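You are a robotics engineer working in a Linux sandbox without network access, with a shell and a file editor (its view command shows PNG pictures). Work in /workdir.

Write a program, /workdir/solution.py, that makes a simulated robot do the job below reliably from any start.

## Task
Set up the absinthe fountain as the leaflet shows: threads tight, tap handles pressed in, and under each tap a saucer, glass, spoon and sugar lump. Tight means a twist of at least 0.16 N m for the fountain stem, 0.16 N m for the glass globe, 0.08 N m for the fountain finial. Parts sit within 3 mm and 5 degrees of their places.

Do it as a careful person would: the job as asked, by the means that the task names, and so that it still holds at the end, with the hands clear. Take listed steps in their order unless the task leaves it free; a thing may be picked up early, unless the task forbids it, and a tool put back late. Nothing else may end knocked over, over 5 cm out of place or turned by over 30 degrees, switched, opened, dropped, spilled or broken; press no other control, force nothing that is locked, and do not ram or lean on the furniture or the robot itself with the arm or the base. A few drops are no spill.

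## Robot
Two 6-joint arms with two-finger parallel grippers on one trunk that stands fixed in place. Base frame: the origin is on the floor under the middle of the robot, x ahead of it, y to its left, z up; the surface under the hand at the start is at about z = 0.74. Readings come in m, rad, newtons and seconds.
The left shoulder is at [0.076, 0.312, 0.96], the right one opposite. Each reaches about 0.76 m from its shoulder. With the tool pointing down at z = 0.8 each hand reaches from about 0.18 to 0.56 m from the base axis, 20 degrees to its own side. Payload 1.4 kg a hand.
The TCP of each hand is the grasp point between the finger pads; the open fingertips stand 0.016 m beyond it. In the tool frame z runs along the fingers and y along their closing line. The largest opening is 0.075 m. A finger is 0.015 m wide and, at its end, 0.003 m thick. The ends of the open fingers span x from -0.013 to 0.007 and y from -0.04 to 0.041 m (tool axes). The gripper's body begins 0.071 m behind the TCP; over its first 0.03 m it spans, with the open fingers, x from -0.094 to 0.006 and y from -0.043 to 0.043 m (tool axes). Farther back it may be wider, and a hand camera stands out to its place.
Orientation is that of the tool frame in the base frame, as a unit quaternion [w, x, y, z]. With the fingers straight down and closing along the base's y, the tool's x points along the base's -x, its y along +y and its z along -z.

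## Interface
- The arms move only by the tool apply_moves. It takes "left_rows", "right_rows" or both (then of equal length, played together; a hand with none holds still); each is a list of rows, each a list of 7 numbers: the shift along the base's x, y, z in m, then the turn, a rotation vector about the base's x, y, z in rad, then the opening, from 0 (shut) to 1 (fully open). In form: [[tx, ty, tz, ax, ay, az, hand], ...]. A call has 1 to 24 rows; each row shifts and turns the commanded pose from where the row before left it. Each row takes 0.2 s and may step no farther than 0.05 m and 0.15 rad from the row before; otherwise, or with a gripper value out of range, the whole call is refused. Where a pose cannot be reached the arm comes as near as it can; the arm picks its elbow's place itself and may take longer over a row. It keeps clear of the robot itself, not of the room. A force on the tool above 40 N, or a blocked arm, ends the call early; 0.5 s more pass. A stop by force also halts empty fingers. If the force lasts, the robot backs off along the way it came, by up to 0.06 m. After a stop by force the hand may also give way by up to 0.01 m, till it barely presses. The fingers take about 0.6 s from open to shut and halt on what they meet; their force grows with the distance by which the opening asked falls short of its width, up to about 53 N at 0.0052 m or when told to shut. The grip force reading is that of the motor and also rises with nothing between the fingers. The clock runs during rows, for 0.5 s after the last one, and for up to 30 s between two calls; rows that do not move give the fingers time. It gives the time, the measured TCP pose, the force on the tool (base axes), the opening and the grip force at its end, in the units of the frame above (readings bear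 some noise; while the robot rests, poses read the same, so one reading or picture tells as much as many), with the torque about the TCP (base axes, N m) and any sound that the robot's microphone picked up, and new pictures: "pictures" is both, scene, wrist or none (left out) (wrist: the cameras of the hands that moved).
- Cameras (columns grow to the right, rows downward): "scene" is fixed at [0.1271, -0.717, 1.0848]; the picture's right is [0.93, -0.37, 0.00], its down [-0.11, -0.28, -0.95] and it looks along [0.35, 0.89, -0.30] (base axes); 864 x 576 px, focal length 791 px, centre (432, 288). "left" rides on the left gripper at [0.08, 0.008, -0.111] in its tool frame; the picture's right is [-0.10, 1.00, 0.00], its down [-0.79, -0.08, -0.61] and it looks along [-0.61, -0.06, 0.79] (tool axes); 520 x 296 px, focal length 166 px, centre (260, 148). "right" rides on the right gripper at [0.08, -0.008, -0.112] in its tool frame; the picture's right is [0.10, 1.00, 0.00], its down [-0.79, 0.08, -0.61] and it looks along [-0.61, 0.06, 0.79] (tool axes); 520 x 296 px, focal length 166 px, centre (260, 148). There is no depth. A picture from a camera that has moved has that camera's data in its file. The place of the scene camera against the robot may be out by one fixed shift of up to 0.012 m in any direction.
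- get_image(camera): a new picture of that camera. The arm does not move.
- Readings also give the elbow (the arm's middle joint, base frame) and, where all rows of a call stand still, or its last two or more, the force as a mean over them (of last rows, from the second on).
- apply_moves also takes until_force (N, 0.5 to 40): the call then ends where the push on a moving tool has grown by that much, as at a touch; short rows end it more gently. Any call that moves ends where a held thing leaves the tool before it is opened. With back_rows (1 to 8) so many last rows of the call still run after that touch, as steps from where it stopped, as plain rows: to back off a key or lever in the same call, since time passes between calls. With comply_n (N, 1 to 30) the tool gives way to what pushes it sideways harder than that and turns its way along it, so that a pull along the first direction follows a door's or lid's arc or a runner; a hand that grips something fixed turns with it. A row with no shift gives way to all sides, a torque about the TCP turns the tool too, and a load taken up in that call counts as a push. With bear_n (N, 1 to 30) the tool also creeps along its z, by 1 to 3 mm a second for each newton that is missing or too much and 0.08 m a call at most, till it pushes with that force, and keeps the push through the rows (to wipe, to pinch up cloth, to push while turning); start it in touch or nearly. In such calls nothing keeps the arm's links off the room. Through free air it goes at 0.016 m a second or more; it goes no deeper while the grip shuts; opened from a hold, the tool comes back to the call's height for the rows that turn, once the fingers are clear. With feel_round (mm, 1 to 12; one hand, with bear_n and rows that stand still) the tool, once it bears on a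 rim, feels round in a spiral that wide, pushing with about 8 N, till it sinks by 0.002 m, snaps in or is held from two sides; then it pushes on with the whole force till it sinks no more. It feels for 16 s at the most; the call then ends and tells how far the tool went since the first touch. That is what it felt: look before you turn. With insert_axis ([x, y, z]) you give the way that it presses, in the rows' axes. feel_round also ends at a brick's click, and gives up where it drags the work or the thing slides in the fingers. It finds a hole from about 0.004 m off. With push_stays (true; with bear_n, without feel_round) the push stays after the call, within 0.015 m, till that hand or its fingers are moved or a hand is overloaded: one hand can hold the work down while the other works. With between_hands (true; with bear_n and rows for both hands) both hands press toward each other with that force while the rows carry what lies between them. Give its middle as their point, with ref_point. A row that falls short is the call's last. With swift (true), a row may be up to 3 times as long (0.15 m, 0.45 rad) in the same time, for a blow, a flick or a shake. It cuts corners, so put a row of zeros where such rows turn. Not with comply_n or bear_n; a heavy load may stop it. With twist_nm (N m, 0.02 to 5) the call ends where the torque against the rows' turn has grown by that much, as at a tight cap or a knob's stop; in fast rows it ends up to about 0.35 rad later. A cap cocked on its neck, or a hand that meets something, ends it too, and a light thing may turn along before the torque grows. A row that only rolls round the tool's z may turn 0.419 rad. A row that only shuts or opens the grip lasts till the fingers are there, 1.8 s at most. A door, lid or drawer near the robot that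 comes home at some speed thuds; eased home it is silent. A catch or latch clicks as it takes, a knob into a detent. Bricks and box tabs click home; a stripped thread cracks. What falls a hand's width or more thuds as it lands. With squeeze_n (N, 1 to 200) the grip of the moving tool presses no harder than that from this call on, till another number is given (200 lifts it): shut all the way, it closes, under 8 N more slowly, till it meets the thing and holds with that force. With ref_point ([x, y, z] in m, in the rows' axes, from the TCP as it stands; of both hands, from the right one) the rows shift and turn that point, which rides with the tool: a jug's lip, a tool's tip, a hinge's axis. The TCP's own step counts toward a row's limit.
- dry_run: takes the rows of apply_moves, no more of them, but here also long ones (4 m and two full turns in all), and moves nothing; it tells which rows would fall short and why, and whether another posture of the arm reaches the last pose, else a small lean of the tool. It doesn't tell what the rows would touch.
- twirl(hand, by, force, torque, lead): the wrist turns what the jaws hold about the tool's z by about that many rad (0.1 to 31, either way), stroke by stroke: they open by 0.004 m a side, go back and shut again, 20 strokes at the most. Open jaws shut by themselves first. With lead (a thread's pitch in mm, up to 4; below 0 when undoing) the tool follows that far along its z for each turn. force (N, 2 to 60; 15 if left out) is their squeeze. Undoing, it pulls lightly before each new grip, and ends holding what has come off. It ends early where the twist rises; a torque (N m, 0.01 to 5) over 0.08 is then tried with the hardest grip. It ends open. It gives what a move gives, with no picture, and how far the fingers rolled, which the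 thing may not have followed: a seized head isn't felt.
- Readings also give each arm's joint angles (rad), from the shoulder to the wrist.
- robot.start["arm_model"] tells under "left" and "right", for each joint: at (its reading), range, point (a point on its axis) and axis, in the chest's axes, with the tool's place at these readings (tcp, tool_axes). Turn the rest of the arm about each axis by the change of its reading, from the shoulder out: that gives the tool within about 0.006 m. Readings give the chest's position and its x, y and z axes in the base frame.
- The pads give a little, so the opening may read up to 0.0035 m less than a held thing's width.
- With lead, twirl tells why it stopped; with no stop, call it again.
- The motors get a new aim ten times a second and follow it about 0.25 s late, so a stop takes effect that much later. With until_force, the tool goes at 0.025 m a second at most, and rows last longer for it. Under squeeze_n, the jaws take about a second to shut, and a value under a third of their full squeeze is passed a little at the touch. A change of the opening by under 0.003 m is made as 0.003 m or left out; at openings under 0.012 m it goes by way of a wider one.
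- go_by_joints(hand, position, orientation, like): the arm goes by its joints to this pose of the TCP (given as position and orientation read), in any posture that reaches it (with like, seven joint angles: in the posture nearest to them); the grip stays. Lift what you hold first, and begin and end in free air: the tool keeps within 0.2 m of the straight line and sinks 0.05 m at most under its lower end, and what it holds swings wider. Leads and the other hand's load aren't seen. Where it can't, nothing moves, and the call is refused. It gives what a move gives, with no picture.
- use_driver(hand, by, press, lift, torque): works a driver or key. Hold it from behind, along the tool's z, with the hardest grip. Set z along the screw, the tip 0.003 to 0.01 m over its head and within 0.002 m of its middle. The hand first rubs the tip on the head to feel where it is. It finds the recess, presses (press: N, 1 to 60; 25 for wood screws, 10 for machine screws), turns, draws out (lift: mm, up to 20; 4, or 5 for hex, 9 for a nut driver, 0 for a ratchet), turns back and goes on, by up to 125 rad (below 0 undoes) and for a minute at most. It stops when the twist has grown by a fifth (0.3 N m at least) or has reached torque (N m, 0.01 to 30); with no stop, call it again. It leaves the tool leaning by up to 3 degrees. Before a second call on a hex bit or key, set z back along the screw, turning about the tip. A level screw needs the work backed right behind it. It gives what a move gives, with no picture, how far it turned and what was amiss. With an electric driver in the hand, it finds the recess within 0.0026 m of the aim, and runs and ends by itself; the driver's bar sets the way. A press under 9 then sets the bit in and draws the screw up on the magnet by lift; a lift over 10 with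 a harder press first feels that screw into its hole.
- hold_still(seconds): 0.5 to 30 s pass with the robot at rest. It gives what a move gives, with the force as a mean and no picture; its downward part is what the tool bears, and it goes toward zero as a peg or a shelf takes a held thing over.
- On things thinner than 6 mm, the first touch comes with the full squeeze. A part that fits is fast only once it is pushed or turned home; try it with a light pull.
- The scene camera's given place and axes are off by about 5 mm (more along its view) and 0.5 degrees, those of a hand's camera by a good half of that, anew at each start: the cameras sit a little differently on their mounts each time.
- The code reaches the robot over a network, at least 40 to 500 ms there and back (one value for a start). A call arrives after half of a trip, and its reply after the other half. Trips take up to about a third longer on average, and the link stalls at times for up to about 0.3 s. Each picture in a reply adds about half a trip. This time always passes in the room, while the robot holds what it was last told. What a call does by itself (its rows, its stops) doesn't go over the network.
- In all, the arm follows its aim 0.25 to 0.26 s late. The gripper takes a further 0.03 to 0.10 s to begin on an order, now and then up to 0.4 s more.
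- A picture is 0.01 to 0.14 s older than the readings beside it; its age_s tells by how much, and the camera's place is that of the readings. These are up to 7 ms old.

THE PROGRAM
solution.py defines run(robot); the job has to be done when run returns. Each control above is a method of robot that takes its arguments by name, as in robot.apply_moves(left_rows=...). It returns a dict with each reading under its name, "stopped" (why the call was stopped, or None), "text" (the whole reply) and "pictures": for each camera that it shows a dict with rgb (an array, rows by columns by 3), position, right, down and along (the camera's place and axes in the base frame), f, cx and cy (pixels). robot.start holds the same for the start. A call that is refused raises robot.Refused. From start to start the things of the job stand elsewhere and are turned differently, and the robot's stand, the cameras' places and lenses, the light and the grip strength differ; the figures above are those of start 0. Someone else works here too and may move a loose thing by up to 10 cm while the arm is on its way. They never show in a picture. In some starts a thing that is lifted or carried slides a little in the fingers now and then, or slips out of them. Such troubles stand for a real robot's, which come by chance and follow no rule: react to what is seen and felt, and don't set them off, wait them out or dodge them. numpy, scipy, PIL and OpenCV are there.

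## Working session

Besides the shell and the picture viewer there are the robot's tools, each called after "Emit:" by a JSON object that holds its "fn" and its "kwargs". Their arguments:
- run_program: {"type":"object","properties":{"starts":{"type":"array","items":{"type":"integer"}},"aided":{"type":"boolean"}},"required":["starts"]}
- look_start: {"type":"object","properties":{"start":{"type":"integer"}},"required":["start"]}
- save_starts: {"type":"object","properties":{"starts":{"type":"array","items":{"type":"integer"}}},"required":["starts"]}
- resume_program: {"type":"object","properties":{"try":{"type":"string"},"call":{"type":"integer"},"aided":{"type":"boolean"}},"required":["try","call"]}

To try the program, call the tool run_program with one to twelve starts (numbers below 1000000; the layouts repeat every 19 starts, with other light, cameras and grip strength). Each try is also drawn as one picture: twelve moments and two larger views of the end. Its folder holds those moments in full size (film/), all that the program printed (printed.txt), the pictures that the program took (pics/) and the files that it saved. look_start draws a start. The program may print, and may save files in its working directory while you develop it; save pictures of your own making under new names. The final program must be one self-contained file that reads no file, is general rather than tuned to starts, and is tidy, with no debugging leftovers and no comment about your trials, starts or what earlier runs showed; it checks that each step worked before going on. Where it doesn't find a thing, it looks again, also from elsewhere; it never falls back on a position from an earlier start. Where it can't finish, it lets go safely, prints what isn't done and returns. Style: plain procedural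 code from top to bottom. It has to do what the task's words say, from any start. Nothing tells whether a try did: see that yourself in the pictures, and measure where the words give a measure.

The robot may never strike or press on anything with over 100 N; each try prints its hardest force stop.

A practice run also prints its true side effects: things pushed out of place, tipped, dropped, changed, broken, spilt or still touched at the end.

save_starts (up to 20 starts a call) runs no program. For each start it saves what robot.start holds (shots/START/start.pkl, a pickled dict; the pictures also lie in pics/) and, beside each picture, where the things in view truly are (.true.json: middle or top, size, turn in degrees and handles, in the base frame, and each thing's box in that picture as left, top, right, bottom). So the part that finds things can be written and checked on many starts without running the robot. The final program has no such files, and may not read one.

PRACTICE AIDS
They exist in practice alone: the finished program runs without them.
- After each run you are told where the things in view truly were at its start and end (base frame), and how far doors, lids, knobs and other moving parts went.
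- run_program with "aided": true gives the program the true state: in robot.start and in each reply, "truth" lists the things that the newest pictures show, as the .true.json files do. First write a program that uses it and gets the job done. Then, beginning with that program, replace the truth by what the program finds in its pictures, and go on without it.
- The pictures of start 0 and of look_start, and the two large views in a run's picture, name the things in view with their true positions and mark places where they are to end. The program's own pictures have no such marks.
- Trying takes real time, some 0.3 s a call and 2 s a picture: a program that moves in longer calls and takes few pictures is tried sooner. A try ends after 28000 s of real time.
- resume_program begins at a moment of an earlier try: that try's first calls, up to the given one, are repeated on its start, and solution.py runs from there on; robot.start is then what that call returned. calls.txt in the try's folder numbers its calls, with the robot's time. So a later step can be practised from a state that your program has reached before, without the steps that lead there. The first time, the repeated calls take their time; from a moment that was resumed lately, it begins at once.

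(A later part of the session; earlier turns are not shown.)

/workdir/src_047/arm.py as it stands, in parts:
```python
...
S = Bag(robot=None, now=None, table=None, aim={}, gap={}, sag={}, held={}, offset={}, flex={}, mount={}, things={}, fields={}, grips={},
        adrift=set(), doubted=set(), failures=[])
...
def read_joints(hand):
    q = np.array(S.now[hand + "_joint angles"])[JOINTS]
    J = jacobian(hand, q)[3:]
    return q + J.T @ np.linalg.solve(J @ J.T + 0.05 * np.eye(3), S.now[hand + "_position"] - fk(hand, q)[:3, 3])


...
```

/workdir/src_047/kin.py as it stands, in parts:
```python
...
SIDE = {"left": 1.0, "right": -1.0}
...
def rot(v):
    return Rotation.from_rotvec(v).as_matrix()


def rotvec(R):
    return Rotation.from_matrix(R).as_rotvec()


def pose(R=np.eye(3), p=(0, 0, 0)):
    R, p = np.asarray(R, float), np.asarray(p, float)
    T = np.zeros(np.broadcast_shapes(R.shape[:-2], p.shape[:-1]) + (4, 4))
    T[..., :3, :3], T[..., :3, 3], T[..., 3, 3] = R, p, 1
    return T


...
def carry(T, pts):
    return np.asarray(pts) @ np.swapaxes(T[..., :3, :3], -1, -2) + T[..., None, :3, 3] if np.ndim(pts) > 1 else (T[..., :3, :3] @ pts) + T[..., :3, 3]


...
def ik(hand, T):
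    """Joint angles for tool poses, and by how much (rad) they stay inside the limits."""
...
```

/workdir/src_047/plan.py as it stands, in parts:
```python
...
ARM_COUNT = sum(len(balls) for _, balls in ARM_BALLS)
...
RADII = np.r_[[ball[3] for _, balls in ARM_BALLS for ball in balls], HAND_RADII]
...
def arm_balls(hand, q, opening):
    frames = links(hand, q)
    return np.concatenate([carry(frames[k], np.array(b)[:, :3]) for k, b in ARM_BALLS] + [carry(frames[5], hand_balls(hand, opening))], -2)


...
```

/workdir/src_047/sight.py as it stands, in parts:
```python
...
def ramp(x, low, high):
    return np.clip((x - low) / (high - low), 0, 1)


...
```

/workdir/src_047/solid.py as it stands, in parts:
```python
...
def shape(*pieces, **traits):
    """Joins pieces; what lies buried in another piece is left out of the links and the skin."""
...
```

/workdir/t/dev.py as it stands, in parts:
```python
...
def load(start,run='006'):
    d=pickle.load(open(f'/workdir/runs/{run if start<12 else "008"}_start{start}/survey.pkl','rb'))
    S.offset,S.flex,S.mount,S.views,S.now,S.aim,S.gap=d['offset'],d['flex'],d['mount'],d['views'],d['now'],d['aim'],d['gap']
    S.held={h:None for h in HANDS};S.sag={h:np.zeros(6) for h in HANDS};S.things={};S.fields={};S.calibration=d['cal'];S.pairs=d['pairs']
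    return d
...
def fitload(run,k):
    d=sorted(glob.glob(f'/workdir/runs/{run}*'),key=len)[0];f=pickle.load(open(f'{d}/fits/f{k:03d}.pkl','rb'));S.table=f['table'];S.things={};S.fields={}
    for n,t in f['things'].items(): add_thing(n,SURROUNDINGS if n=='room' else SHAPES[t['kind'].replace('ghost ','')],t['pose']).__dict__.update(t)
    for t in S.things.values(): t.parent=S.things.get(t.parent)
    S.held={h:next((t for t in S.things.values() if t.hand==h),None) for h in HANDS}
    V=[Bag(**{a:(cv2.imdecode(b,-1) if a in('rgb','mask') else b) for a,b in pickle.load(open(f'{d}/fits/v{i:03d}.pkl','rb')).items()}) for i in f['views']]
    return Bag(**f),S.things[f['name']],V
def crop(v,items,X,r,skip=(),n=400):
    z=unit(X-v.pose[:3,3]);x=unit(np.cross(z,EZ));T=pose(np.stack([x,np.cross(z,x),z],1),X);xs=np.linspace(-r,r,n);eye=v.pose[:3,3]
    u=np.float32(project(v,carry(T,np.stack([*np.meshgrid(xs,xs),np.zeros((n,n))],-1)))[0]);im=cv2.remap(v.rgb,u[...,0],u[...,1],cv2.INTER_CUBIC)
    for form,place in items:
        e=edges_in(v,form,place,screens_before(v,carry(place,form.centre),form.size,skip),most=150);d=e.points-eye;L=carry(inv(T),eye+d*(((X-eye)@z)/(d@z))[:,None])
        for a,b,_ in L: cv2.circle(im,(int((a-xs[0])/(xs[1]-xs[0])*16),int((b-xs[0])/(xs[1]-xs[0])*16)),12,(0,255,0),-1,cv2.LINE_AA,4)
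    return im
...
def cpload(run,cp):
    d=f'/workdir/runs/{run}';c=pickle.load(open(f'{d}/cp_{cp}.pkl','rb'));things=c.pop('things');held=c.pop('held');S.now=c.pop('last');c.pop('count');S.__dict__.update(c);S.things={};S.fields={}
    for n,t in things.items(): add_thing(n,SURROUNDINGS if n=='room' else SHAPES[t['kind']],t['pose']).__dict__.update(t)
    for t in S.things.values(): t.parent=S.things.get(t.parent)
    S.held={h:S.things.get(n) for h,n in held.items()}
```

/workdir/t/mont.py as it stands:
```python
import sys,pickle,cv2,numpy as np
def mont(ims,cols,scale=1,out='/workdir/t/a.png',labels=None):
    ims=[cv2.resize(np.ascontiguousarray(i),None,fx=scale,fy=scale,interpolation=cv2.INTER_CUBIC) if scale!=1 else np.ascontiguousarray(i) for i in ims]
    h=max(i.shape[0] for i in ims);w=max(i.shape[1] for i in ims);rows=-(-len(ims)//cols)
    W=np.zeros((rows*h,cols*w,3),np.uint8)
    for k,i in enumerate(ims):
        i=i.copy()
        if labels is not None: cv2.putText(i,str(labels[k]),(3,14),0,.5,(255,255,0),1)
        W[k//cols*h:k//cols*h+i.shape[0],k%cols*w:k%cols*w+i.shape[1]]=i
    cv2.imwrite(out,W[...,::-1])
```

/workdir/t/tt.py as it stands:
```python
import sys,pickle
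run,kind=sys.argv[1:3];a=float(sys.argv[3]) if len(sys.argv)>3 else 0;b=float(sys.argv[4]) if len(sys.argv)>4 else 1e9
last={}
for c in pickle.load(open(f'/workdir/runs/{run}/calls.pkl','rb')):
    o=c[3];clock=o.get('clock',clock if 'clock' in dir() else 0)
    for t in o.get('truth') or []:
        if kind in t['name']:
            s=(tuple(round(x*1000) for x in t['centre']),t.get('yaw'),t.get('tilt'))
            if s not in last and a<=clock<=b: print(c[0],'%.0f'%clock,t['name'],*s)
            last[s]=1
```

```bash
cd /workdir; sed -n 164,328p runs/047_start59/log.txt | cut -c1-190
```

```text
 1274 ===== handle 1 left c2.0 at [ 0.  2. 22.] w22/36 p89/88 to [415.   34.5 750.3] stop
 1285   [90] place handle 1 d[1.2 -0.9 0.2] r[0.4 -0.  1.4] sup [43] [61]
 1288   [91] place handle 1 d[-0.1 0.  0.3] r[0.  0.1 -0.8] sup [42 43] [58 94]
 1293   [92] place handle 1 d[-0.2 0.2 0.2] r[-0.1 0.2 -0.2] sup [41 43 41] [ 60  96 116]
 1297   shut, expected 21.6 F[0.2 0.  0. ] M[-0.03, -0.02, -0.02] gap 22.8 grip 31
 1300   [93] hold handle 1 d[0.3 0.2 -0.6] r[0. -0.7 -0.1] sup [42] [99]
 1308   [94] hold handle 1 d[0.1 0. -0.2] r[-0. -0.3 0.2] sup [40] [103]
 1316   [95] place handle 1 d[1. 0.1 0.1] r[-0.  0. -2.1] sup [47] [95]
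 1316 ===== handle 1 left c6.5 at [ 0.   2.  24.2] w22/36 p59/17 to [364.2 242.  981.7] final
 1325   [96] place handle 1 d[-0.7 -0.8 0. ] r[-0.1 0.1 2.3] sup [36] [58]
 1328   [97] place handle 1 d[0.2 1.1 -0.1] r[-0.1 0.  1.6] sup [36 35] [58 94]
 1333   [98] place handle 1 d[0.4 0. 0. ] r[-0.1 0.1 -0.8] sup [36 36 37] [ 57  87 115]
 1340   shut, expected 21.6 F[ 0.5 -0.9 -0.2] M[-0.01, -0.03, -0.01] gap 23.1 grip 31
 1343   [99] hold handle 1 d[-0.5 0.1 0.2] r[0.  0.4 -0. ] sup [43] [100]
 1360   [100] hold handle 1 d[0.9 -0.5 1.8] r[0.3 -2.1 -0.3] sup [39 46] [79 88]
 1360   [101] align handle 1 d[-0.7 -0.2 1.2] r[0.2 -1.4 -0.2] sup [39 47] [81 92]
 1360   [103] align bar d[1.9 0.7 1.2] r[0.1 0. -0.3] sup [41 47] [103 175]
 1375   [105] hold handle 1 d[-0.1 -0.  0.4] r[0.2 -0.5 -0.1] sup [36 52 45] [ 90 117  93]
 1375   [106] align handle 1 d[-0.3 -0.  0.3] r[0.1 -0.2 -0. ] sup [36 54 44] [ 85 116  94]
 1375   [108] align bar d[0.3 -0.9 -0. ] r[0.1 0. 0.1] sup [42 57 48] [106 187 182]
 1393   dab [0. 0. 0.] [ 0.  -0.1 -0. ] h 5.0 mouth 9.7 F[ 0.  -0.8  0.2] M[-0.01, 0.05, -0.05] gap 22.8 grip 30
 1394   at 0.0 push 0.0 [ 0.  -0.1  1.2] F[1.5 0.5 1.7] M[-0.03, 0.01, -0.04] gap 22.8 grip 29
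 1399   press 16.1 [0.6 0.9 0.5] F[-0.5 -1.   1.8] M[0.01, 0.02, 0.0] gap 22.8 grip 30
 1399    #812 apply_moves left hand out of reach, approached as far as the arm can: row 10 (row 10: the arm would meet the robot's body; short by 0.011 m and 0.035 rad) | heard: snap | stopp
 1402   press 19.6 [ 1.6 -2.  -1.7] F[-0.4 -0.2  1.1] M[0.11, -0.01, 0.17] gap 22.8 grip 29
 1408    #818 apply_moves heard: pop
 1409   squared [ 0.  -0.   0.5] push 2.9 4 [-3.8 -2.5 -1.4] F[1.2 0.5 1.4] M[0.03, -0.07, 0.02] gap 22.8 grip 29
 1409    #819 apply_moves heard: snap
 1414   [110] inspect handle 1 d[-0.1 -0.7 -0.3] r[-0.8 0. -0.6] sup [38 40] [ 59 108]
 1414   [112] inspect bar d[0.1 -0. -0.4] r[-0.1 0. -1.4] sup [47 58] [175 179]
 1414   off [ 2.  -0.4  0.1] 2.4 deg
 1414   aim found [ 7.9  1.5 17. ]
 1446   [114] place bar d[0.  0.2 -0. ] r[-0.2 -0. -0.7] sup [63 46 59] [187 121 133]
 1446   [115] inspect handle 1 d[0.1 -0.8 -0.4] r[-0.2 0.4 0.8] sup [39 42  0 18 38] [ 56 101   0  33  71]
 1446   [117] inspect bar d[0.4 -0.3 -0.3] r[-0. -0. -0.] sup [46 58 63 49 58] [179 184 177 128 135]
 1446   off [-0.1 -0.5 -0.2] 2.4 deg
 1446   TRUE handle 1 par [ -56.5 -171. ] nom [ -56.5 -171. ] z -8 yaw 18 tilt 105
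 1446 TROUBLE the handle 1 sits off its place
 1446 ===== handle 1 right c3.6 at [ 0.   0.  27.8] w7/29 p28/28 to [364.8 241.9 982.7] final
 1456   [119] place handle 1 d[-0.8 -1.5 -0.3] r[0. -0. 1.] sup [37] [65]
 1459   [120] place handle 1 d[-0.5 -0.5 0.2] r[0. 0. 2.3] sup [38 35] [64 63]
 1463   [121] place handle 1 d[0.1 0.3 -0.2] r[0. 0. 0.2] sup [37 35 41] [69 61 60]
 1472   shut, expected 7.4 F[0.3 0.3 0.2] M[0.01, 0.0, 0.01] gap 14.6 grip 27
 1476 TROUBLE the handle 1 was not between the fingers
 1476   [122] inspect handle 1 d[0. 0. 0.] r[0. 0. 0.] sup [] []
 1476   [122] inspect bar d[0. 0. 0.] r[0. 0. 0.] sup [] []
 1476   off [ 0. -0.  0.] 2.3 deg
 1499   [122] place bar d[-0.2 -1.1 -0.4] r[-0. -0. -0.4] sup [58 48 49] [138 137 121]
 1499   [123] inspect handle 1 d[0.3 0.1 0.9] r[0.5 0.8 1.6] sup [22  0 26] [73  0 81]
 1499   [125] inspect bar d[-0.1 0.1 -0. ] r[-0. -0.  0.1] sup [58 49 48] [139 135 125]
 1499   off [ 0.6 -0.1  0.9] 4.1 deg
 1499   [127] inspect handle 1 d[-0.1 -0.5 0.2] r[0.3 -0.9 5.8] sup [22  0 20] [66  0 73]
 1499   [129] inspect bar d[0. -0.1 -0.1] r[-0. -0. -0.] sup [56 49 50] [141 141 117]
 1499   off [ 10.2 -11.9   0.2] 9.8 deg
 1499   [131] inspect handle 1 d[0. 0. 0.] r[0. 0. 0.] sup [] []
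 1499   [131] inspect bar d[0. 0. 0.] r[0. 0. 0.] sup [] []
 1499   off [ 0.6 -0.1  0.9] 4.2 deg
 1530   [131] place bar d[-0.  0.6 -0.1] r[0. -0. -0.] sup [57 47 49] [146 141 153]
 1530   [132] inspect handle 1 d[-1.3 0.3 -1.4] r[-0.9 -0.4 -2.3] sup [33 12  0] [60 25  0]
 1530   [134] inspect bar d[0. 0.1 0.1] r[-0. -0. -0.] sup [56 47 50] [141 135 152]
 1530   off [-0.8  0.4 -0.6] 3.2 deg
 1530   [136] inspect handle 1 d[-0.9 0.5 -1. ] r[0.6 -0.1 -1.6] sup [31 13  0] [60 32  0]
 1530   [138] inspect bar d[-0.  0.1 0.1] r[-0. -0. -0.] sup [56 47 49] [147 135 150]
 1530   off [ 4.  -3.7 -0.3] 4.2 deg
 1530   TRUE handle 1 par [-3.5 -1. ] nom [-3.5 -1. ] z 240 yaw -1 tilt 0
 1530 TROUBLE the handle 1 sits off its place
 1530 ===== handle 1 right c3.8 at [ 0.   0.  28.8] w5/27 p-0/-1 to [364.  241.4 982.2] final
 1538   [140] place handle 1 d[2.4 0.6 1.3] r[0.1 -0.  0.2] sup [43] [56]
 1541   [141] place handle 1 d[-0.9 3.6 -0.3] r[0.1 0. 1.2] sup [41 46] [47 53]
 1545   [142] place handle 1 d[-0.4 -0.1 -0. ] r[0.2 -0.  0.1] sup [43 50 48] [47 54 52]
 1549   shut, expected 5.4 F[-0.1 -0.4  0.3] M[0.02, -0.03, 0.0] gap 5.1 grip 32
 1551   [143] hold handle 1 d[-0.4 -0.6 -0.1] r[0. -0. -0.2] sup [39] [40]
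 1559   [144] hold handle 1 d[0. -0.4 -0.1] r[-0. -0.1 -0.1] sup [10 40] [14 41]
 1559   [145] align handle 1 d[0.5 0.1 -0.3] r[0.  0.1 -0. ] sup [20 40] [13 39]
 1559   [147] align bar d[2.7 -1.  0. ] r[-0.1 0. -1.9] sup [71 38] [ 96 115]
 1563   settle blocked [ 1.3 -1.7  1.1] [ 4.2 -3.3 26.1] F[ 2.7  9.8 -3.6] M[-0.04, -0.02, -0.05] gap 5.1 grip 32
 1566   settle blocked [ 2.8 -2.1 16.9] [ 3.6 -1.6 18.1] F[ 2.3  6.3 -2.3] M[0.08, -0.06, -0.06] gap 5.1 grip 31
 1574   [149] hold handle 1 d[0.8 0.3 -0.6] r[0. 0. 0.] sup [15 28 44] [16 33 34]
 1574   [150] align handle 1 d[0.4 0.1 -0.4] r[0.  0.2 -0. ] sup [16 29 47] [17 32 38]
 1574   [152] align bar d[0. 0.7 0. ] r[-0.2 0. -2.1] sup [66 50 40] [146 161 109]
 1579   settle blocked [ 1.2 -0.5 17.5] [ 3.3 -0.9 19.1] F[ 1.2  4.2 -3.7] M[0.01, -0.15, 0.03] gap 5.1 grip 31
 1582   dab [0. 0. 0.] [-0.9  0.8  0. ] h -4.4 mouth 9.7 F[-0.3 -0.1 -1.4] M[0.09, -0.16, 0.01] gap 5.1 grip 31
 1588   press 15.3 [-0.5  0.4 -3. ] F[-1.2 -0.7  2.7] M[-0.26, -0.04, -0.02] gap 5.1 grip 32
 1593   press 14.7 [-0.7  0.5 -2.6] F[-0.8  0.2  0.1] M[-0.23, -0.07, 0.07] gap 5.1 grip 32
 1598   press 15.0 [-1.2  0.8 -2.5] F[0.8 1.7 0.6] M[-0.21, -0.05, 0.06] gap 5.1 grip 31
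 1600 TROUBLE the handle 1 did not snap in
 1616   [154] hold handle 1 d[0.3 0.2 -0.2] r[-0. -0.1 0. ] sup [29 46] [37 38]
 1616   [155] align handle 1 d[0.2 -0. -0.2] r[-0. -0. -0.] sup [21 46] [42 38]
 1616   [157] align bar d[0.4 -1.9 0.2] r[-0.1 0. -1.5] sup [64 38] [156 117]
 1619   settle blocked [ 1.6 -1.   1.1] [ 5.3  0.6 26.5] F[ 2.6  6.7 -3.3] M[-0.14, -0.07, 0.0] gap 5.1 grip 32
 1623   settle blocked [ 3.1 -1.3 19.5] [ 3.9 -0.7 20.7] F[ 1.4  4.2 -3.4] M[-0.05, -0.08, 0.01] gap 5.1 grip 31
 1633   [159] hold handle 1 d[-0.1 0.1 -0.2] r[-0. -0. -0.] sup [31 32 40] [48 39 34]
 1633   [160] align handle 1 d[-0.1 -0.2 0.2] r[0.1 -0.3 -0. ] sup [32 29 43] [47 40 33]
 1633   [162] align bar d[-0.4 2.5 -1. ] r[0.1 -0. -1.9] sup [60 59 43] [158 150 103]
 1640   settle blocked [ 2.7 -0.1 16.3] [ 7.1  0.7 19.4] F[ 3.2  4.5 -3. ] M[-0.07, -0.09, 0.14] gap 5.1 grip 31
 1642   dab [0. 0. 0.] [-2.4  0.5  0. ] h -3.8 mouth 9.7 F[-1.7 -1.7 -0.9] M[-0.01, -0.1, 0.0] gap 5.1 grip 31
 1648   press 14.5 [-0.6  0.4 -1.8] F[0.6 0.5 0. ] M[-0.21, -0.04, 0.06] gap 5.1 grip 31
 1654   press 14.7 [-0.5  0.8 -1.3] F[-1.5 -3.   0.5] M[-0.12, -0.04, 0.06] gap 5.1 grip 32
 1659   press 15.0 [-0.6  0.4 -2.1] F[-1.1  0.5  1.8] M[-0.16, 0.12, -0.03] gap 5.1 grip 31
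 1661 TROUBLE the handle 1 did not snap in
 1671   [164] hold handle 1 d[0.4 -0.1 -0.1] r[0. -0.3 -0.1] sup [32 39] [41 41]
 1671   [165] align handle 1 d[-0.1 -0. -0.4] r[0.1 -0.2 -0. ] sup [32 40] [39 46]
 1671   [167] align bar d[-0.6 -1.4 0.5] r[-0.1 0. -0.7] sup [66 37] [117 108]
 1674   settle blocked [0.6 0.7 0.5] [ 3.8  2.6 24.9] F[ 3.1  4.  -3.7] M[-0.15, -0.06, 0.01] gap 5.1 grip 32
 1678   settle blocked [ 1.7  0.5 18.7] [ 2.4  1.  19.9] F[ 0.4  3.7 -3.5] M[-0.03, -0.06, -0.02] gap 5.1 grip 31
 1688   [169] hold handle 1 d[0.2 0.1 0.2] r[0. -0.4 -0. ] sup [33 23 47] [40 35 33]
 1688   [170] align handle 1 d[-0.2 -0.  0. ] r[0. -0.6 0. ] sup [34 25 46] [42 35 33]
 1688   [172] align bar d[0. -0.3 -1. ] r[0.  0. -1.5] sup [63 59 38] [128 159 112]
 1694   settle blocked [ 0.  -0.1 15.9] [ 3.7 -1.  17.2] F[ 0.3  1.7 -2.9] M[0.12, -0.17, 0.07] gap 5.1 grip 32
 1696   dab [0. 0. 0.] [ 0.3  0.3 -0. ] h -2.6 mouth 9.7 F[ 0.3 -1.5 -1.9] M[0.22, -0.18, 0.03] gap 5.1 grip 31
 1702   press 14.5 [-0.4  0.1 -1.6] F[-0.4  0.8  0.4] M[-0.14, -0.02, 0.02] gap 5.1 grip 32
 1707   press 13.7 [ 0.  -0.2 -1.5] F[-0.9  1.7 -0.9] M[-0.19, -0.02, -0.01] gap 5.1 grip 31
 1713   press 13.8 [-0.1  0.  -2.2] F[-1.3 -0.4  1.9] M[-0.2, 0.0, -0.05] gap 5.1 grip 31
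 1715 TROUBLE the handle 1 did not snap in
 1723 ===== aside handle 1 [390.6  62.7 740.8] 0.6
 1723    #974 apply_moves heard: pop
 1736   [174] hold handle 1 d[1.5 -0.3 1.8] r[0.1 -1. -0.2] sup [46] [109]
 1744   [175] place handle 1 d[1.5 1.1 0.5] r[0.2 0.4 -1.1] sup [21] [84]
 1744 ===== handle 1 right c4.9 at [ 0.   0.  28.9] w5/27 p68/33 to [351.8 241.3 981.6] final
 1748   [176] place handle 1 d[3.1 2.8 0.2] r[-0.5 0.  3.7] sup [21] [67]
 1751   [177] place handle 1 d[0.6 0.5 -0.1] r[-0.5 -0.4 2.5] sup [18 20] [67 95]
 1757   [178] place handle 1 d[0.9 -0.5 -0.4] r[-0.8 -0.5 1.7] sup [21 21 16] [61 94 87]
 1763   shut, expected 5.4 F[0.8 0.8 0.9] M[-0.01, 0.05, 0.01] gap 5.1 grip 32
 1765   [179] hold handle 1 d[-0.3 -0.3 -0.4] r[0. -0.1 -0.1] sup [13] [84]
 1765   [180] hold again handle 1 d[-0.1 0.4 -0.2] r[-0.1 -0.  0.1] sup [40] [35]
 1778   [181] hold handle 1 d[0.5 -0.3 -0.1] r[0.1 0.4 -0.1] sup [22 32] [59 32]
 1778   [182] hold again handle 1 d[-0.4 0.1 -0.1] r[0.1 -0.8 0.6] sup [49 31] [102  52]
 1778 TROUBLE the handle 1 moved in the fingers
 1782 ===== aside handle 1 [343.5  52.5 745.3] 0.9
 1799   [183] hold handle 1 d[-0.1 -0.1 -0. ] r[0.1 -0.  0.1] sup [46] [50]
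 1806   [184] place handle 1 d[-1.5 1.6 -0.9] r[0.1 0.9 -4.8] sup [41] [120]
 1806 ===== handle 1 right c4.9 at [ 0.   0.  28.9] w5/27 p86/33 to [351.8 241.3 981.6] final
 1811   [185] place handle 1 d[3.2 1. -0. ] r[0.3 0. 0.1] sup [40] [68]
 1814   [186] place handle 1 d[0.8 -0.4 -0. ] r[-0.1 1.2 0.8] sup [39 38] [65 91]
 1820   [187] place handle 1 d[-0.4 0.2 -0. ] r[-0.5 1.6 0.4] sup [39 40 47] [61 93 91]
 1827   shut, expected 5.4 F[-0.2  0.1  0.1] M[0.0, 0.0, 0.0] gap 5.4 grip 32
 1830   [188] hold handle 1 d[0.5 -0.5 -0.9] r[-0.  0.8 -0.2] sup [47] [77]
 1845   [189] hold handle 1 d[1.2 -0.1 0.4] r[0.  1.5 -0.1] sup [35 40] [49 79]
 1845   [190] align handle 1 d[-0.2 -0.1 0.3] r[0.  0.3 -0. ] sup [34 42] [45 78]
 1845   [192] align bar d[-1.2 1.4 -0.8] r[0.1 -0.  0.4] sup [53 23] [111 127]
 1863   [194] hold handle 1 d[-0.  0.4 0. ] r[-0.2 0.9 0.1] sup [35 27 37] [42 33 78]
 1863   [195] align handle 1 d[-0.6 0.3 1. ] r[-0.2 -0.1 0.1] sup [35 28 37] [44 37 71]
 1863   [197] align bar d[1.5 -0.9 1.1] r[-0.1 -0. -1.8] sup [55 63 43] [106 128 110]
 1881   dab [0. 0. 0.] [ 1.   0.2 -0. ] h 4.3 mouth 9.7 F[-1.6 -2.3 -1.3] M[-0.01, -0.01, -0.02] gap 5.4 grip 32
 1882   at 0.0 push 0.0 [-0.3  0.7  2.3] F[1.2 0.8 1.5] M[-0.02, 0.02, -0.01] gap 5.4 grip 32
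 1888   press 16.1 [0.4 1.1 4.5] F[2.1 2.1 1.8] M[0.06, -0.03, 0.0] gap 5.4 grip 32
 1893   press 16.6 [1.3 1.1 3.4] F[-4.5 -4.9 -1.9] M[0.17, -0.1, -0.01] gap 5.4 grip 32
 1898   press 16.1 [1.4 1.1 3.3] F[2.7 2.8 1.8] M[0.1, 0.02, 0.01] gap 5.4 grip 32
 1901 TROUBLE the handle 1 did not snap in
 1910   [199] hold handle 1 d[0.3 -0.3 -0.2] r[0.1 0.5 -0.1] sup [34 43] [60 53]
 1910   [200] align handle 1 d[-0.1 -0.3 0.1] r[0.2 0.2 -0.1] sup [34 47] [61 51]
 1910   [202] align bar d[-1.9 -0.2 1.7] r[-0.2 0.1 2.6] sup [61 40] [132 142]
 1933   [204] hold handle 1 d[0.2 -0.4 -0.4] r[0.1 0.7 -0.1] sup [45 33 42] [84 44 83]
 1933   [205] align handle 1 d[0. -0.1 -0.1] r[0. 0.5 0. ] sup [46 33 44] [88 47 75]
 1933   [207] align bar d[1. -0.3 -1.1] r[0.2 -0. -1.8] sup [61 57 44] [144 154 126]
 1942   dab [0. 0. 0.] [-0.5  0.4  0. ] h 6.7 mouth 9.7 F[ 1.5  1.2 -0.1] M[-0.04, 0.01, 0.03] gap 5.4 grip 32
 1944   at 0.0 push 0.0 [-0.8  0.7 -0.6] F[0.7 1.  0.4] M[-0.03, 0.0, -0.01] gap 5.4 grip 32
 1944    #1110 apply_moves heard: snap
 1949   press 16.1 [0.7 0.4 0.1] F[-1.6 -2.7 -0.7] M[0.11, -0.07, -0.04] gap 5.4 grip 32
 1953   squared [ 0.2 -0.  12.1] push 0.0 0 [-1.8  1.2  2.7] F[4.7 3.2 1.5] M[0.2, -0.01, -0.01] gap 5.4 grip 32
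 1958   [209] inspect handle 1 d[-0.5 0.3 -0. ] r[-0.  0.9 -1.5] sup [36 21] [69 53]
 1958   [211] inspect bar d[0.1 0.1 0.1] r[-0. -0. -0.3] sup [42 51] [117 133]
 1958   off [-0.   0.2 -0.2] 1.5 deg
 1958   TRUE handle 1 par [-0.5  1. ] nom [-0.5  1. ] z 240 yaw -1 tilt 0
 1958 checkpoint handle1 call 1118 cpu 197
```

```bash
cd /workdir; sed -n 610,790p runs/047_start59/log.txt | cut -c1-170 | grep -v -E "align|place sugar" ; cat runs/047_start59/printed.txt | tail -3
```

```text
 3728 ===== sugar 1 right c1.8 at [ 0.   0.  11.8] w16/24 p89/88 to [351.6  24.8 739.2] stop
 3762   shut, expected 15.6 F[0.3 0.2 0.8] M[0.03, -0.01, -0.02] gap 15.6 grip 6
 3765   [466] hold sugar 1 d[-0.7 -0.1 -0.9] r[0. 0.2 0. ] sup [49] [30]
 3770   [467] hold sugar 1 d[-0.2 -0.  0.2] r[0. -0. 0.] sup [66] [30]
 3778 ===== sugar 1 left c2.0 at [ 0.   0.  11.2] w16/28 p67/67 to [365.8 210.2 887.7] final
 3819   shut, expected 15.6 F[-0.8  0.5  0.2] M[-0.02, 0.02, 0.0] gap 15.6 grip 4
 3821   [472] hold sugar 1 d[-0.7 0. -0.8] r[0. -0.2 -0. ] sup [55] [26]
 3837   [473] hold sugar 1 d[0.3 -0.2 -0.8] r[-0.  0.2 0. ] sup [81 50] [16 13]
 3841   [478] hold sugar 1 d[-0.1 -0.2 -0.2] r[-0. 0. 0.] sup [66  0] [15  0]
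 3864   [483] hold sugar 1 d[-0.5 0.  1.4] r[0.  0.1 -0. ] sup [24  0  0] [20  0  0]
 3872   hover [ 0.4 -0.1  1.1] F[-1.   1.2 -0.3] M[-0.01, -0.02, 0.01] gap 15.6 grip 5
 3878   [488] inspect sugar 1 d[1. -0.3 -0.8] r[0.2 0.1 -0.4] sup [73 29] [19 15]
 3878   [490] inspect spoon 1 d[-0.2 -0.5 -0.2] r[-0. -0. -0.5] sup [47 46] [198 114]
 3878   off [ 2.   0.2 -0.7] 0.2 deg
 3903   [492] inspect sugar 1 d[1.5 -0.6 -0.9] r[-0.  0.2 -1. ] sup [75 27 65 78 44] [19 15 52 59 74]
 3903   [494] inspect spoon 1 d[0.3 -0.7 -0.3] r[-0.  0. -0.5] sup [47 46 42 42 46] [197 114 267 152 243]
 3903   off [ 1.9  0.3 -0.7] 0.5 deg
 3903   TRUE sugar 1 par [2.1 0.6] nom [0.1 1. ] z 139 yaw 1 tilt 0
 3903 checkpoint sugar1 call 2269 cpu 372
 3903 ===== sugar 2 left c1.6 at [ 0.   0.  11.8] w16/28 p82/83 to [327.3  51.8 739.7] stop
 3932   shut, expected 15.6 F[ 0.5 -1.  -0.3] M[-0.01, 0.0, 0.0] gap 15.6 grip 6
 3935   [498] hold sugar 2 d[-0.7 -0. -1. ] r[0. -0.2 -0. ] sup [56] [27]
 3939   [499] hold sugar 2 d[-0.1 -0.  0.2] r[0. -0.2 -0. ] sup [60] [27]
 3947 ===== sugar 2 left c1.9 at [ 0.   0.  11.4] w16/28 p69/70 to [359.3 445.9 889.2] final
 3961   shut, expected 15.6 F[ 0.2 -0.4  0.1] M[0.0, 0.02, 0.02] gap 15.6 grip 5
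 3964   [504] hold sugar 2 d[-0.1 0.1 -0.3] r[0.  0.5 -0. ] sup [59] [30]
 3987   [505] hold sugar 2 d[-0.7 -0.  1.2] r[0. -0. -0.] sup [51 17] [11 19]
 3994   [510] hold sugar 2 d[0.5 -0.1 1.6] r[-0. -0.1 0. ] sup [50 17] [18 13]
 4021   [515] hold sugar 2 d[-0.5 -0.6 1. ] r[0. 0.1 0. ] sup [61 53 15] [21 24 23]
 4029   hover [-0.  -0.4  0.8] F[-0.8 -0.9 -0.2] M[-0.02, 0.02, -0.03] gap 15.6 grip 5
 4034   [520] inspect sugar 2 d[-0.4 -1.1 0. ] r[0.5 0.1 0.1] sup [61 55] [31 46]
 4034   [522] inspect spoon 2 d[0. -0.2 0.5] r[0. 0. 0.4] sup [46 47] [214 183]
 4034   off [-0.2 -0.7 -0.5] 0.5 deg
 4055   [524] inspect sugar 2 d[0.1 -1.4 0. ] r[-0.7 0.5 0.5] sup [58 52 41 62 55] [33 45 81 91 68]
 4055   [526] inspect spoon 2 d[0.8 0.1 0.5] r[-0.  0.1 0.2] sup [45 46 46 44 49] [206 183 269 292 151]
 4055   off [-0.4 -1.2 -0.5] 0.8 deg
 4055   TRUE sugar 2 par [-0.9 -1. ] nom [-0.1 -1. ] z 139 yaw 1 tilt 0
 4055 checkpoint sugar2 call 2361 cpu 391
 4080   [528] place bar d[-0.4 1.6 -0.5] r[-0.1 0. -0.3] sup [65 35 64] [131  93 153]
 4080   [529] inspect handle 1 d[0.2 0.3 -0.6] r[0.  0.5 -3.8] sup [36 27  0] [65 24  0]
 4080   [531] inspect bar d[-0.  0.2 0. ] r[-0.1 -0. -0. ] sup [66 31 66] [138  95 138]
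 4080   off [ 0.4  0.3 -0.7] 3.8 deg
 4103   [533] place bar d[0.2 0.4 0. ] r[-0.1 -0.  0.5] sup [66 42 54] [139  84 183]
 4103   [534] inspect handle 1 d[-0.9 0.1 0.4] r[-1.7 0.5 -2.3] sup [34 27  0 28 29  0] [68 31  0 94 36  0]
 4103   [536] inspect bar d[-0.2 -0.2 -0.2] r[-0.1 -0.  0.1] sup [65 29 64 65 44 53] [138  86 153 154  89 185]
 4103   off [-0.7  1.   0.4] 2.9 deg
 4103   TRUE handle 1 par [0.5 1. ] nom [0.5 1. ] z 240 yaw 0 tilt 0
 4103   [538] inspect handle 2 d[-0.8 -0.3 -0.1] r[-0.6 -0.1 0.5] sup [52 44 22] [ 29 111  23]
 4103   [540] inspect bar d[-0.3 -0.3 0.1] r[-0. -0.  0.1] sup [64 31 63] [130  89 150]
 4103   off [ 0.   0.2 -0.1] 0.7 deg
 4103   TRUE handle 2 par [ -20.5 -168. ] nom [ -20.5 -168. ] z 241 yaw -13 tilt 3
 4140   [542] inspect saucer 1 d[-2.3 -2.5 -1. ] r[-0.2 0.  0. ] sup [37 37 34 31] [ 70 132  97 106]
 4140   [544] inspect plinth d[-1.3 -2.1 -1.3] r[0.2 -0. -0. ] sup [46 55 49 64] [ 32 116  58 108]
 4140   off [-1.3  1.2 -0.4] 0.4 deg
 4193   [546] inspect saucer 1 d[-2.2 -2.2 0.1] r[-0. -0.1 -0. ] sup [37 36 28 38 32 41] [130  87 110  83  62 101]
 4193   [548] inspect plinth d[-0.4 -2.  0.3] r[0.2 0. -0.4] sup [49 42 41 45 50 46] [174  65 144 115  62 110]
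 4193   off [-1.3  1.4 -0.8] 0.3 deg
 4193   TRUE saucer 1 par [-1.9  1. ] nom [-1.9  1. ] z 9 yaw -42 tilt 0
 4193   [550] inspect glass 1 d[-0.5 0.7 -2.2] r[1.1 -0.4 -0. ] sup [38 38 56 43] [147 148 155 137]
 4193   [552] inspect saucer 1 d[-1. -1.5 -1.8] r[-0. -0. -0.] sup [35 35 28 31] [ 84 125  91 110]
 4193   off [-0.8 -0.3  1.4] 1.2 deg
 4193   TRUE glass 1 par [-1.  0.] nom [-2.9  1. ] z 66 yaw -41 tilt 0
 4193   [554] inspect spoon 1 d[0.4 -2.4 -1. ] r[-0.5 -0.1 0.1] sup [47 41 37 39] [195 207 140 151]
 4193   [556] inspect glass 1 d[-0.8 -1.8 -0.6] r[0.3 -0.1 0. ] sup [47 40 53 34] [130 141 148 127]
 4193   off [ 0.5  0.3 -0.8] 1.5 deg
 4193   TRUE spoon 1 par [ 0.9 -0.6] nom [-2.   0.4] z 130 yaw 0 tilt 0
 4193   [558] inspect sugar 1 d[0.2 -2.3 -2.3] r[-0.5 -0.3 -0.2] sup [45 66 50 49] [39 50 40  9]
 4193   [560] inspect spoon 1 d[-0.8 -1.1 -0.6] r[0. -0.  1.4] sup [47 42 38 38] [196 207 137 154]
 4193   off [ 2.9 -1.  -1.7] 1.7 deg
 4211   [562] inspect sugar 1 d[0.8 -2.6 -2.4] r[-0.7 -0.9 0.2] sup [65 54 52 34 55 66] [47 40  9 34 43 47]
 4211   [564] inspect spoon 1 d[-1.2 -1.4 -0.4] r[-0. -0.  1.1] sup [41 38 38 44 49 44] [204 143 154 206 164 152]
 4211   off [ 3.8 -1.  -2. ] 1.4 deg
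 4211   TRUE sugar 1 par [2.1 0.6] nom [0.1 1. ] z 139 yaw 1 tilt 0
 4211 REVIEW the sugar 1 sits off its place
 4240   [566] inspect saucer 2 d[-1.2 0.5 0.7] r[-0.5 0.4 0. ] sup [34 43 36 37] [182 214 125 188]
 4240   [568] inspect plinth d[-0.8 0.9 0.2] r[0.  0. -0.2] sup [69 46 41 46] [ 42  82 108  46]
 4240   off [-0.9 -0.8 -0. ] 0.5 deg
 4240   TRUE saucer 2 par [-0.1  0. ] nom [-0.1  0. ] z 9 yaw -22 tilt 0
 4240   [570] inspect glass 2 d[-0.2 -0.6 -0.3] r[-0.4 -0.5 0. ] sup [36 27 58 28] [181 209 113 133]
 4240   [572] inspect saucer 2 d[-0.  0.3 0.2] r[0.  0.1 -0. ] sup [34 44 33 33] [183 207 109 209]
 4240   off [1.8 0.3 1.3] 0.7 deg
 4264   [574] inspect glass 2 d[-0.7 -0.7 -0.1] r[-0.7 -0.2 0. ] sup [23 57 30 35 27 79] [216 122 130 207 203 114]
 4264   [576] inspect saucer 2 d[-0.1 1.1 0.2] r[0. 0. 0.] sup [41 32 35 35 36 30] [211 119 214 167 243  99]
 4264   off [ 1.8 -0.3  1.6] 0.8 deg
 4264   TRUE glass 2 par [1. 1.] nom [0.9 1. ] z 66 yaw -35 tilt 0
 4264   [578] inspect spoon 2 d[2.5 0.7 1.7] r[-0.5 0.2 -0.1] sup [38 44 45 46] [170 171 190 311]
 4264   [580] inspect glass 2 d[0.2 0.7 1.2] r[-0.2 -0.1 -0. ] sup [39 26 61 23] [175 215 114 135]
 4264   off [-0.5 -0.4 -1.3] 0.5 deg
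 4264   TRUE spoon 2 par [-0.1 -1. ] nom [0.8 0. ] z 130 yaw 1 tilt 0
 4264   [582] inspect sugar 2 d[-0.3 1.5 0.2] r[-0.9 0.3 0. ] sup [43 56 44 51] [68 79 68 98]
 4264   [584] inspect spoon 2 d[-0.  1.4 0.6] r[-0.  0.2 0.4] sup [42 46 44 47] [173 173 186 309]
 4264   off [-0.7 -0.9 -0.4] 1.0 deg
 4264   TRUE sugar 2 par [-0.9 -1. ] nom [-0.1 -1. ] z 139 yaw 1 tilt 0
 4264 ===== sugar 1 left c2.4 at [ 0.   0.  11.5] w16/28 p63/62 to [364.  211.  887.2] final
 4299   shut, expected 15.6 F[-0.1  0.3 -0.1] M[-0.02, -0.02, 0.02] gap 16.0 grip 6
 4301   [588] hold sugar 1 d[-0.2 0. -0.3] r[-0. -0.4 0. ] sup [50] [10]
 4309   [589] hold sugar 1 d[0. 0. 0.] r[0. 0. 0.] sup [0 0] [0 0]
 4309   [590] hold again sugar 1 d[-0.4 0. -0.9] r[-0. -0.5 0. ] sup [ 0 53] [ 0 19]
 4312 TROUBLE the sugar 1 moved in the fingers
 4325   [591] hold sugar 1 d[0.7 -0.  0.2] r[-0. -0.1 0. ] sup [ 0 12] [ 0 28]
 4325   [592] hold again sugar 1 d[-0.2 0.5 0.5] r[0.1 0.8 -0.1] sup [ 0 51] [ 0 37]
 4325 TROUBLE the sugar 1 moved in the fingers
 4331 ===== aside sugar 1 [365.2  30.  748.3] 0.3
 4356   [593] hold sugar 1 d[-0. 0. 1.] r[-0.  1.7 0. ] sup [62] [37]
 4363 ===== sugar 1 left c2.1 at [ 0.   0.  11.2] w16/28 p83/67 to [364.  211.  887.2] final
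 4384   shut, expected 15.6 F[-0.2 -0.2  0.3] M[0.05, -0.02, -0.01] gap 15.6 grip 6
 4386   [598] hold sugar 1 d[-0.2 0. -1.2] r[-0.  0.1 0. ] sup [41] [28]
 4404   [599] hold sugar 1 d[-0. 0. -0.] r[0. -0.1 0. ] sup [18  0] [11  0]
 4404   [600] hold again sugar 1 d[0.2 0.1 -0.5] r[0.  0.3 -0. ] sup [34  0] [29  0]
 4406 TROUBLE the sugar 1 moved in the fingers
 4423   [601] hold sugar 1 d[2.5 -0.2 -0.9] r[0. 0.2 0. ] sup [38 21] [33 30]
 4423   [602] hold again sugar 1 d[-0.  0.3 -0.1] r[-0.  0.5 -0.1] sup [69 64] [21 28]
 4423 TROUBLE the sugar 1 moved in the fingers
 4434 TROUBLE there is no spot to put the sugar 1 down
 4434 TROUBLE there is no spot to put the sugar 1 down
 4434 TROUBLE there is no spot to put the sugar 1 down
 4434 TROUBLE there is no spot to put the sugar 1 down
 4434 TROUBLE there is no spot to put the sugar 1 down
 4434 TROUBLE there is no spot to put the sugar 1 down
 4434 TROUBLE there is no spot to put the sugar 1 down
 4482 checkpoint end call 2525 cpu 583
 4482 end cpu 583
Stopped: there is no spot to put the sugar 1 down.
Not done: sugar 1.
```

```bash
cd /workdir; cat > t/d59.py <<'E'
exec(open('/workdir/t/dev.py').read())
cpload('047_start59','globe')
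C=pickle.load(open('/workdir/runs/047_start59/calls.pkl','rb'))
def body(hand,q):
    points = arm_balls(hand, np.atleast_2d(q), .03)
    x, y, z = np.moveaxis(points[:, ARM_COUNT - 3:], -1, 0)
    low = ramp(z, 0.93, 0.9)
    trunk = 0.09 + 0.055 * low + (0.035 - 0.02 * low) * ramp(np.abs(y), 0.2, 0.12) * ramp(z, 1.25, 1.15)
    b = np.minimum(np.hypot(x - 0.06, y - 0.3 * SIDE[hand]) - 0.05, x - trunk)-RADII[ARM_COUNT - 3:]
    k=b[0].argmin()
    return b.min(),k,points[0,ARM_COUNT-3+k],points[0,3]
for c in C:
    if 810<=c[0]<=820:
        S.now=c[3];q=read_joints('left');T=c[4]['left']
        print(c[0],len(c[2].get('left_rows',[])),c[3]['stopped'],c[3]['left_position'],'aim before',T[:3,3],c[3]['left_force'])
        if c[0]==812:
            for i,r in enumerate(c[2]['left_rows'][:12]):
                T=pose(rot(r[3:6])@T[:3,:3],T[:3,3]+r[:3]);qq=ik('left',T)[0]
                print('   ',i+1,T[:3,3],np.degrees(qq).round(0),body('left',qq))
E
python3 t/d59.py; grep -n "^812\|^ *812" runs/047_start59/calls.txt | cut -c1-600
```

```text
810 3 None [0.3565, 0.2213, 1.0311] aim before [0.357 0.221 1.036] [1.5, 0.5, 1.7]
811 24 None [0.3568, 0.2221, 1.0261] aim before [0.357 0.222 1.031] [-0.5, -1.0, 1.8]
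812 24 stopped in row 11 (left hand): the arm was blocked; the commanded pose is now the measured one [0.358, 0.2194, 1.0244] aim before [0.355 0.222 1.021] [-0.4, -0.2, 1.1]
    1 [0.351 0.223 1.011] [ 26. -41. 150.   2. 112.   4.] (np.float64(0.04371500835976547), np.int64(0), array([0.184, 0.24 , 1.142]), array([-0.078,  0.367,  1.159]))
    2 [0.345 0.225 0.996] [ 26. -41. 151.   5. 111.   4.] (np.float64(0.04494519933524918), np.int64(0), array([0.185, 0.239, 1.136]), array([-0.076,  0.367,  1.16 ]))
    3 [0.338 0.228 0.98 ] [ 26. -40. 151.   7. 111.   4.] (np.float64(0.04593739906255456), np.int64(0), array([0.186, 0.239, 1.13 ]), array([-0.075,  0.366,  1.162]))
    4 [0.33  0.231 0.966] [ 26. -40. 152.  10. 111.   4.] (np.float64(0.04677576732469049), np.int64(0), array([0.186, 0.238, 1.124]), array([-0.074,  0.365,  1.163]))
    5 [0.321 0.234 0.952] [ 26. -39. 153.  12. 110.   4.] (np.float64(0.04730806259453188), np.int64(0), array([0.187, 0.238, 1.118]), array([-0.073,  0.365,  1.164]))
    6 [0.312 0.238 0.938] [ 26. -39. 153.  15. 110.   4.] (np.float64(0.03842734110684942), np.int64(137), array([0.163, 0.266, 0.943]), array([-0.071,  0.364,  1.165]))
    7 [0.302 0.241 0.926] [ 26. -39. 154.  17. 110.   4.] (np.float64(0.02822483032740303), np.int64(137), array([0.154, 0.27 , 0.939]), array([-0.07 ,  0.363,  1.167]))
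    8 [0.291 0.245 0.913] [ 26. -38. 155.  20. 109.   4.] (np.float64(0.017950432118823707), np.int64(137), array([0.144, 0.275, 0.936]), array([-0.068,  0.363,  1.168]))
    9 [0.28  0.25  0.902] [ 26. -38. 155.  22. 109.   4.] (np.float64(0.007704864236643783), np.int64(137), array([0.135, 0.279, 0.934]), array([-0.067,  0.362,  1.169]))
    10 [0.268 0.255 0.892] [ 26. -37. 156.  25. 109.   4.] (np.float64(-0.0024981669461030358), np.int64(137), array([0.125, 0.283, 0.933]), array([-0.066,  0.361,  1.17 ]))
    11 [0.268 0.255 0.892] [ 26. -37. 156.  25. 109.   4.] (np.float64(-0.0024981669461030358), np.int64(137), array([0.125, 0.283, 0.933]), array([-0.066,  0.361,  1.17 ]))
    12 [0.268 0.255 0.892] [ 26. -37. 156.  25. 109.   4.] (np.float64(-0.0024981669461030358), np.int64(137), array([0.125, 0.283, 0.933]), array([-0.066,  0.361,  1.17 ]))
813 3 None [0.3563, 0.2193, 1.0243] aim before [0.358 0.219 1.024] [3.3, 1.1, 0.5]
814 2 None [0.3563, 0.2196, 1.0246] aim before [0.356 0.221 1.021] [2.8, 0.3, 1.1]
815 2 None [0.3561, 0.2196, 1.0247] aim before [0.357 0.221 1.024] [1.6, 0.9, 1.2]
816 2 None [0.356, 0.2198, 1.0249] aim before [0.359 0.221 1.026] [1.5, 0.4, 1.2]
817 2 None [0.3565, 0.2197, 1.025] aim before [0.36  0.221 1.029] [1.2, 1.0, -1.0]
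818 3 None [0.3533, 0.2193, 1.0246] aim before [0.361 0.221 1.032] [1.2, 0.5, 1.4]
819 3 None [0.3511, 0.2182, 1.0201] aim before [0.356 0.219 1.025] [-0.5, -0.6, 0.6]
820 6 None [0.3218, 0.2172, 1.0273] aim before [0.356 0.219 1.025] [-0.4, 0.7, 0.2]
812:812 1402.5 s apply_moves
```

```bash
cd /workdir; cat > t/d59b.py <<'E'
exec(open('/workdir/t/dev.py').read())
ims=[];labs=[]
for k in map(int,sys.argv[2:]):
    f,th,V=fitload(sys.argv[1],k)
    for v in V:
        P=v.tools[f.hand]@f.place if f.hand else f.place
        ims.append(crop(v,[(th.shape,P)],carry(P,th.shape.centre),max(.03,th.shape.size*1.2),[th.name],n=250));labs.append('%d %s %s'%(k,f.what,v.hand))
    print(k,f.what,(carry(f.place,th.shape.centre)*1000).round(1),np.degrees(rotvec(f.place[:3,:3])).round(0))
mont(ims,6,1,'/workdir/t/a.png',labs)
E
python3 t/d59b.py 047_start59 588 589 590 591 592 593 598 599 600 601 602; python3 t/tt.py 047_start59 lump 4250 4500
```

```text
588 hold [-3.6  0.  14.4] [  0. 152.   0.]
589 hold [-3.6  0.  14.4] [  0. 152.   0.]
590 hold again [-13.    0.    9.4] [  0. 133.   0.]
591 hold [-12.3   0.    9.7] [  0. 133.   0.]
592 hold again [0.4 0.5 4.4] [  0. 134.   0.]
593 hold [0.2 0.6 5.2] [  0. 135.   0.]
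598 hold [-5.7 -0.  11.4] [-176.    1.  -36.]
599 hold [-5.6 -0.  11.4] [-176.    1.  -36.]
600 hold again [-8.8  0.  23.7] [-164.    1.  -72.]
601 hold [-6.3 -0.1 22.8] [-164.    1.  -72.]
602 hold again [-8.9  0.3 14.9] [-112.   -0. -140.]
2456 4299 sugar lump (380, 194, 896) 91.0 2
2457 4300 sugar lump (380, 195, 907) 90.0 2
2458 4301 sugar lump (381, 195, 908) 90.0 2
2460 4303 sugar lump (378, 195, 911) 89.0 1
2461 4308 sugar lump (378, 196, 911) 89.0 1
2465 4312 sugar lump (377, 196, 915) 89.0 1
2466 4317 sugar lump (377, 196, 916) 89.0 1
2467 4319 sugar lump (377, 204, 916) 94.0 23
2468 4324 sugar lump (376, 204, 916) 94.0 23
2472 4331 sugar lump (376, 204, 916) 93.0 23
2473 4345 sugar lump (390, 39, 1055) -165.0 55
2474 4350 sugar lump (368, -14, 1253) -130.0 66
2475 4355 sugar lump (370, 11, 778) -117.0 2
2476 4356 sugar lump (370, 11, 777) -117.0 2
2478 4358 sugar lump (371, 12, 754) -117.0 1
2479 4359 sugar lump (371, 12, 752) -117.0 1
2480 4360 sugar lump (371, 12, 748) -117.0 0
2499 4384 sugar lump (370, 13, 748) -118.0 0
2500 4386 sugar lump (369, 12, 778) -118.0 1
2503 4392 sugar lump (433, 43, 1003) 120.0 50
2504 4398 sugar lump (378, 192, 907) 89.0 9
2509 4406 sugar lump (377, 192, 920) 89.0 9
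2511 4412 sugar lump (376, 189, 917) 97.0 36
2512 4417 sugar lump (376, 188, 917) 97.0 36
2519 4466 sugar lump (375, 188, 909) 96.0 35
2520 4467 sugar lump (375, 188, 902) 97.0 35
2521 4468 sugar lump (374, 189, 899) 96.0 36
2522 4470 sugar lump (377, 194, 895) 88.0 0
```

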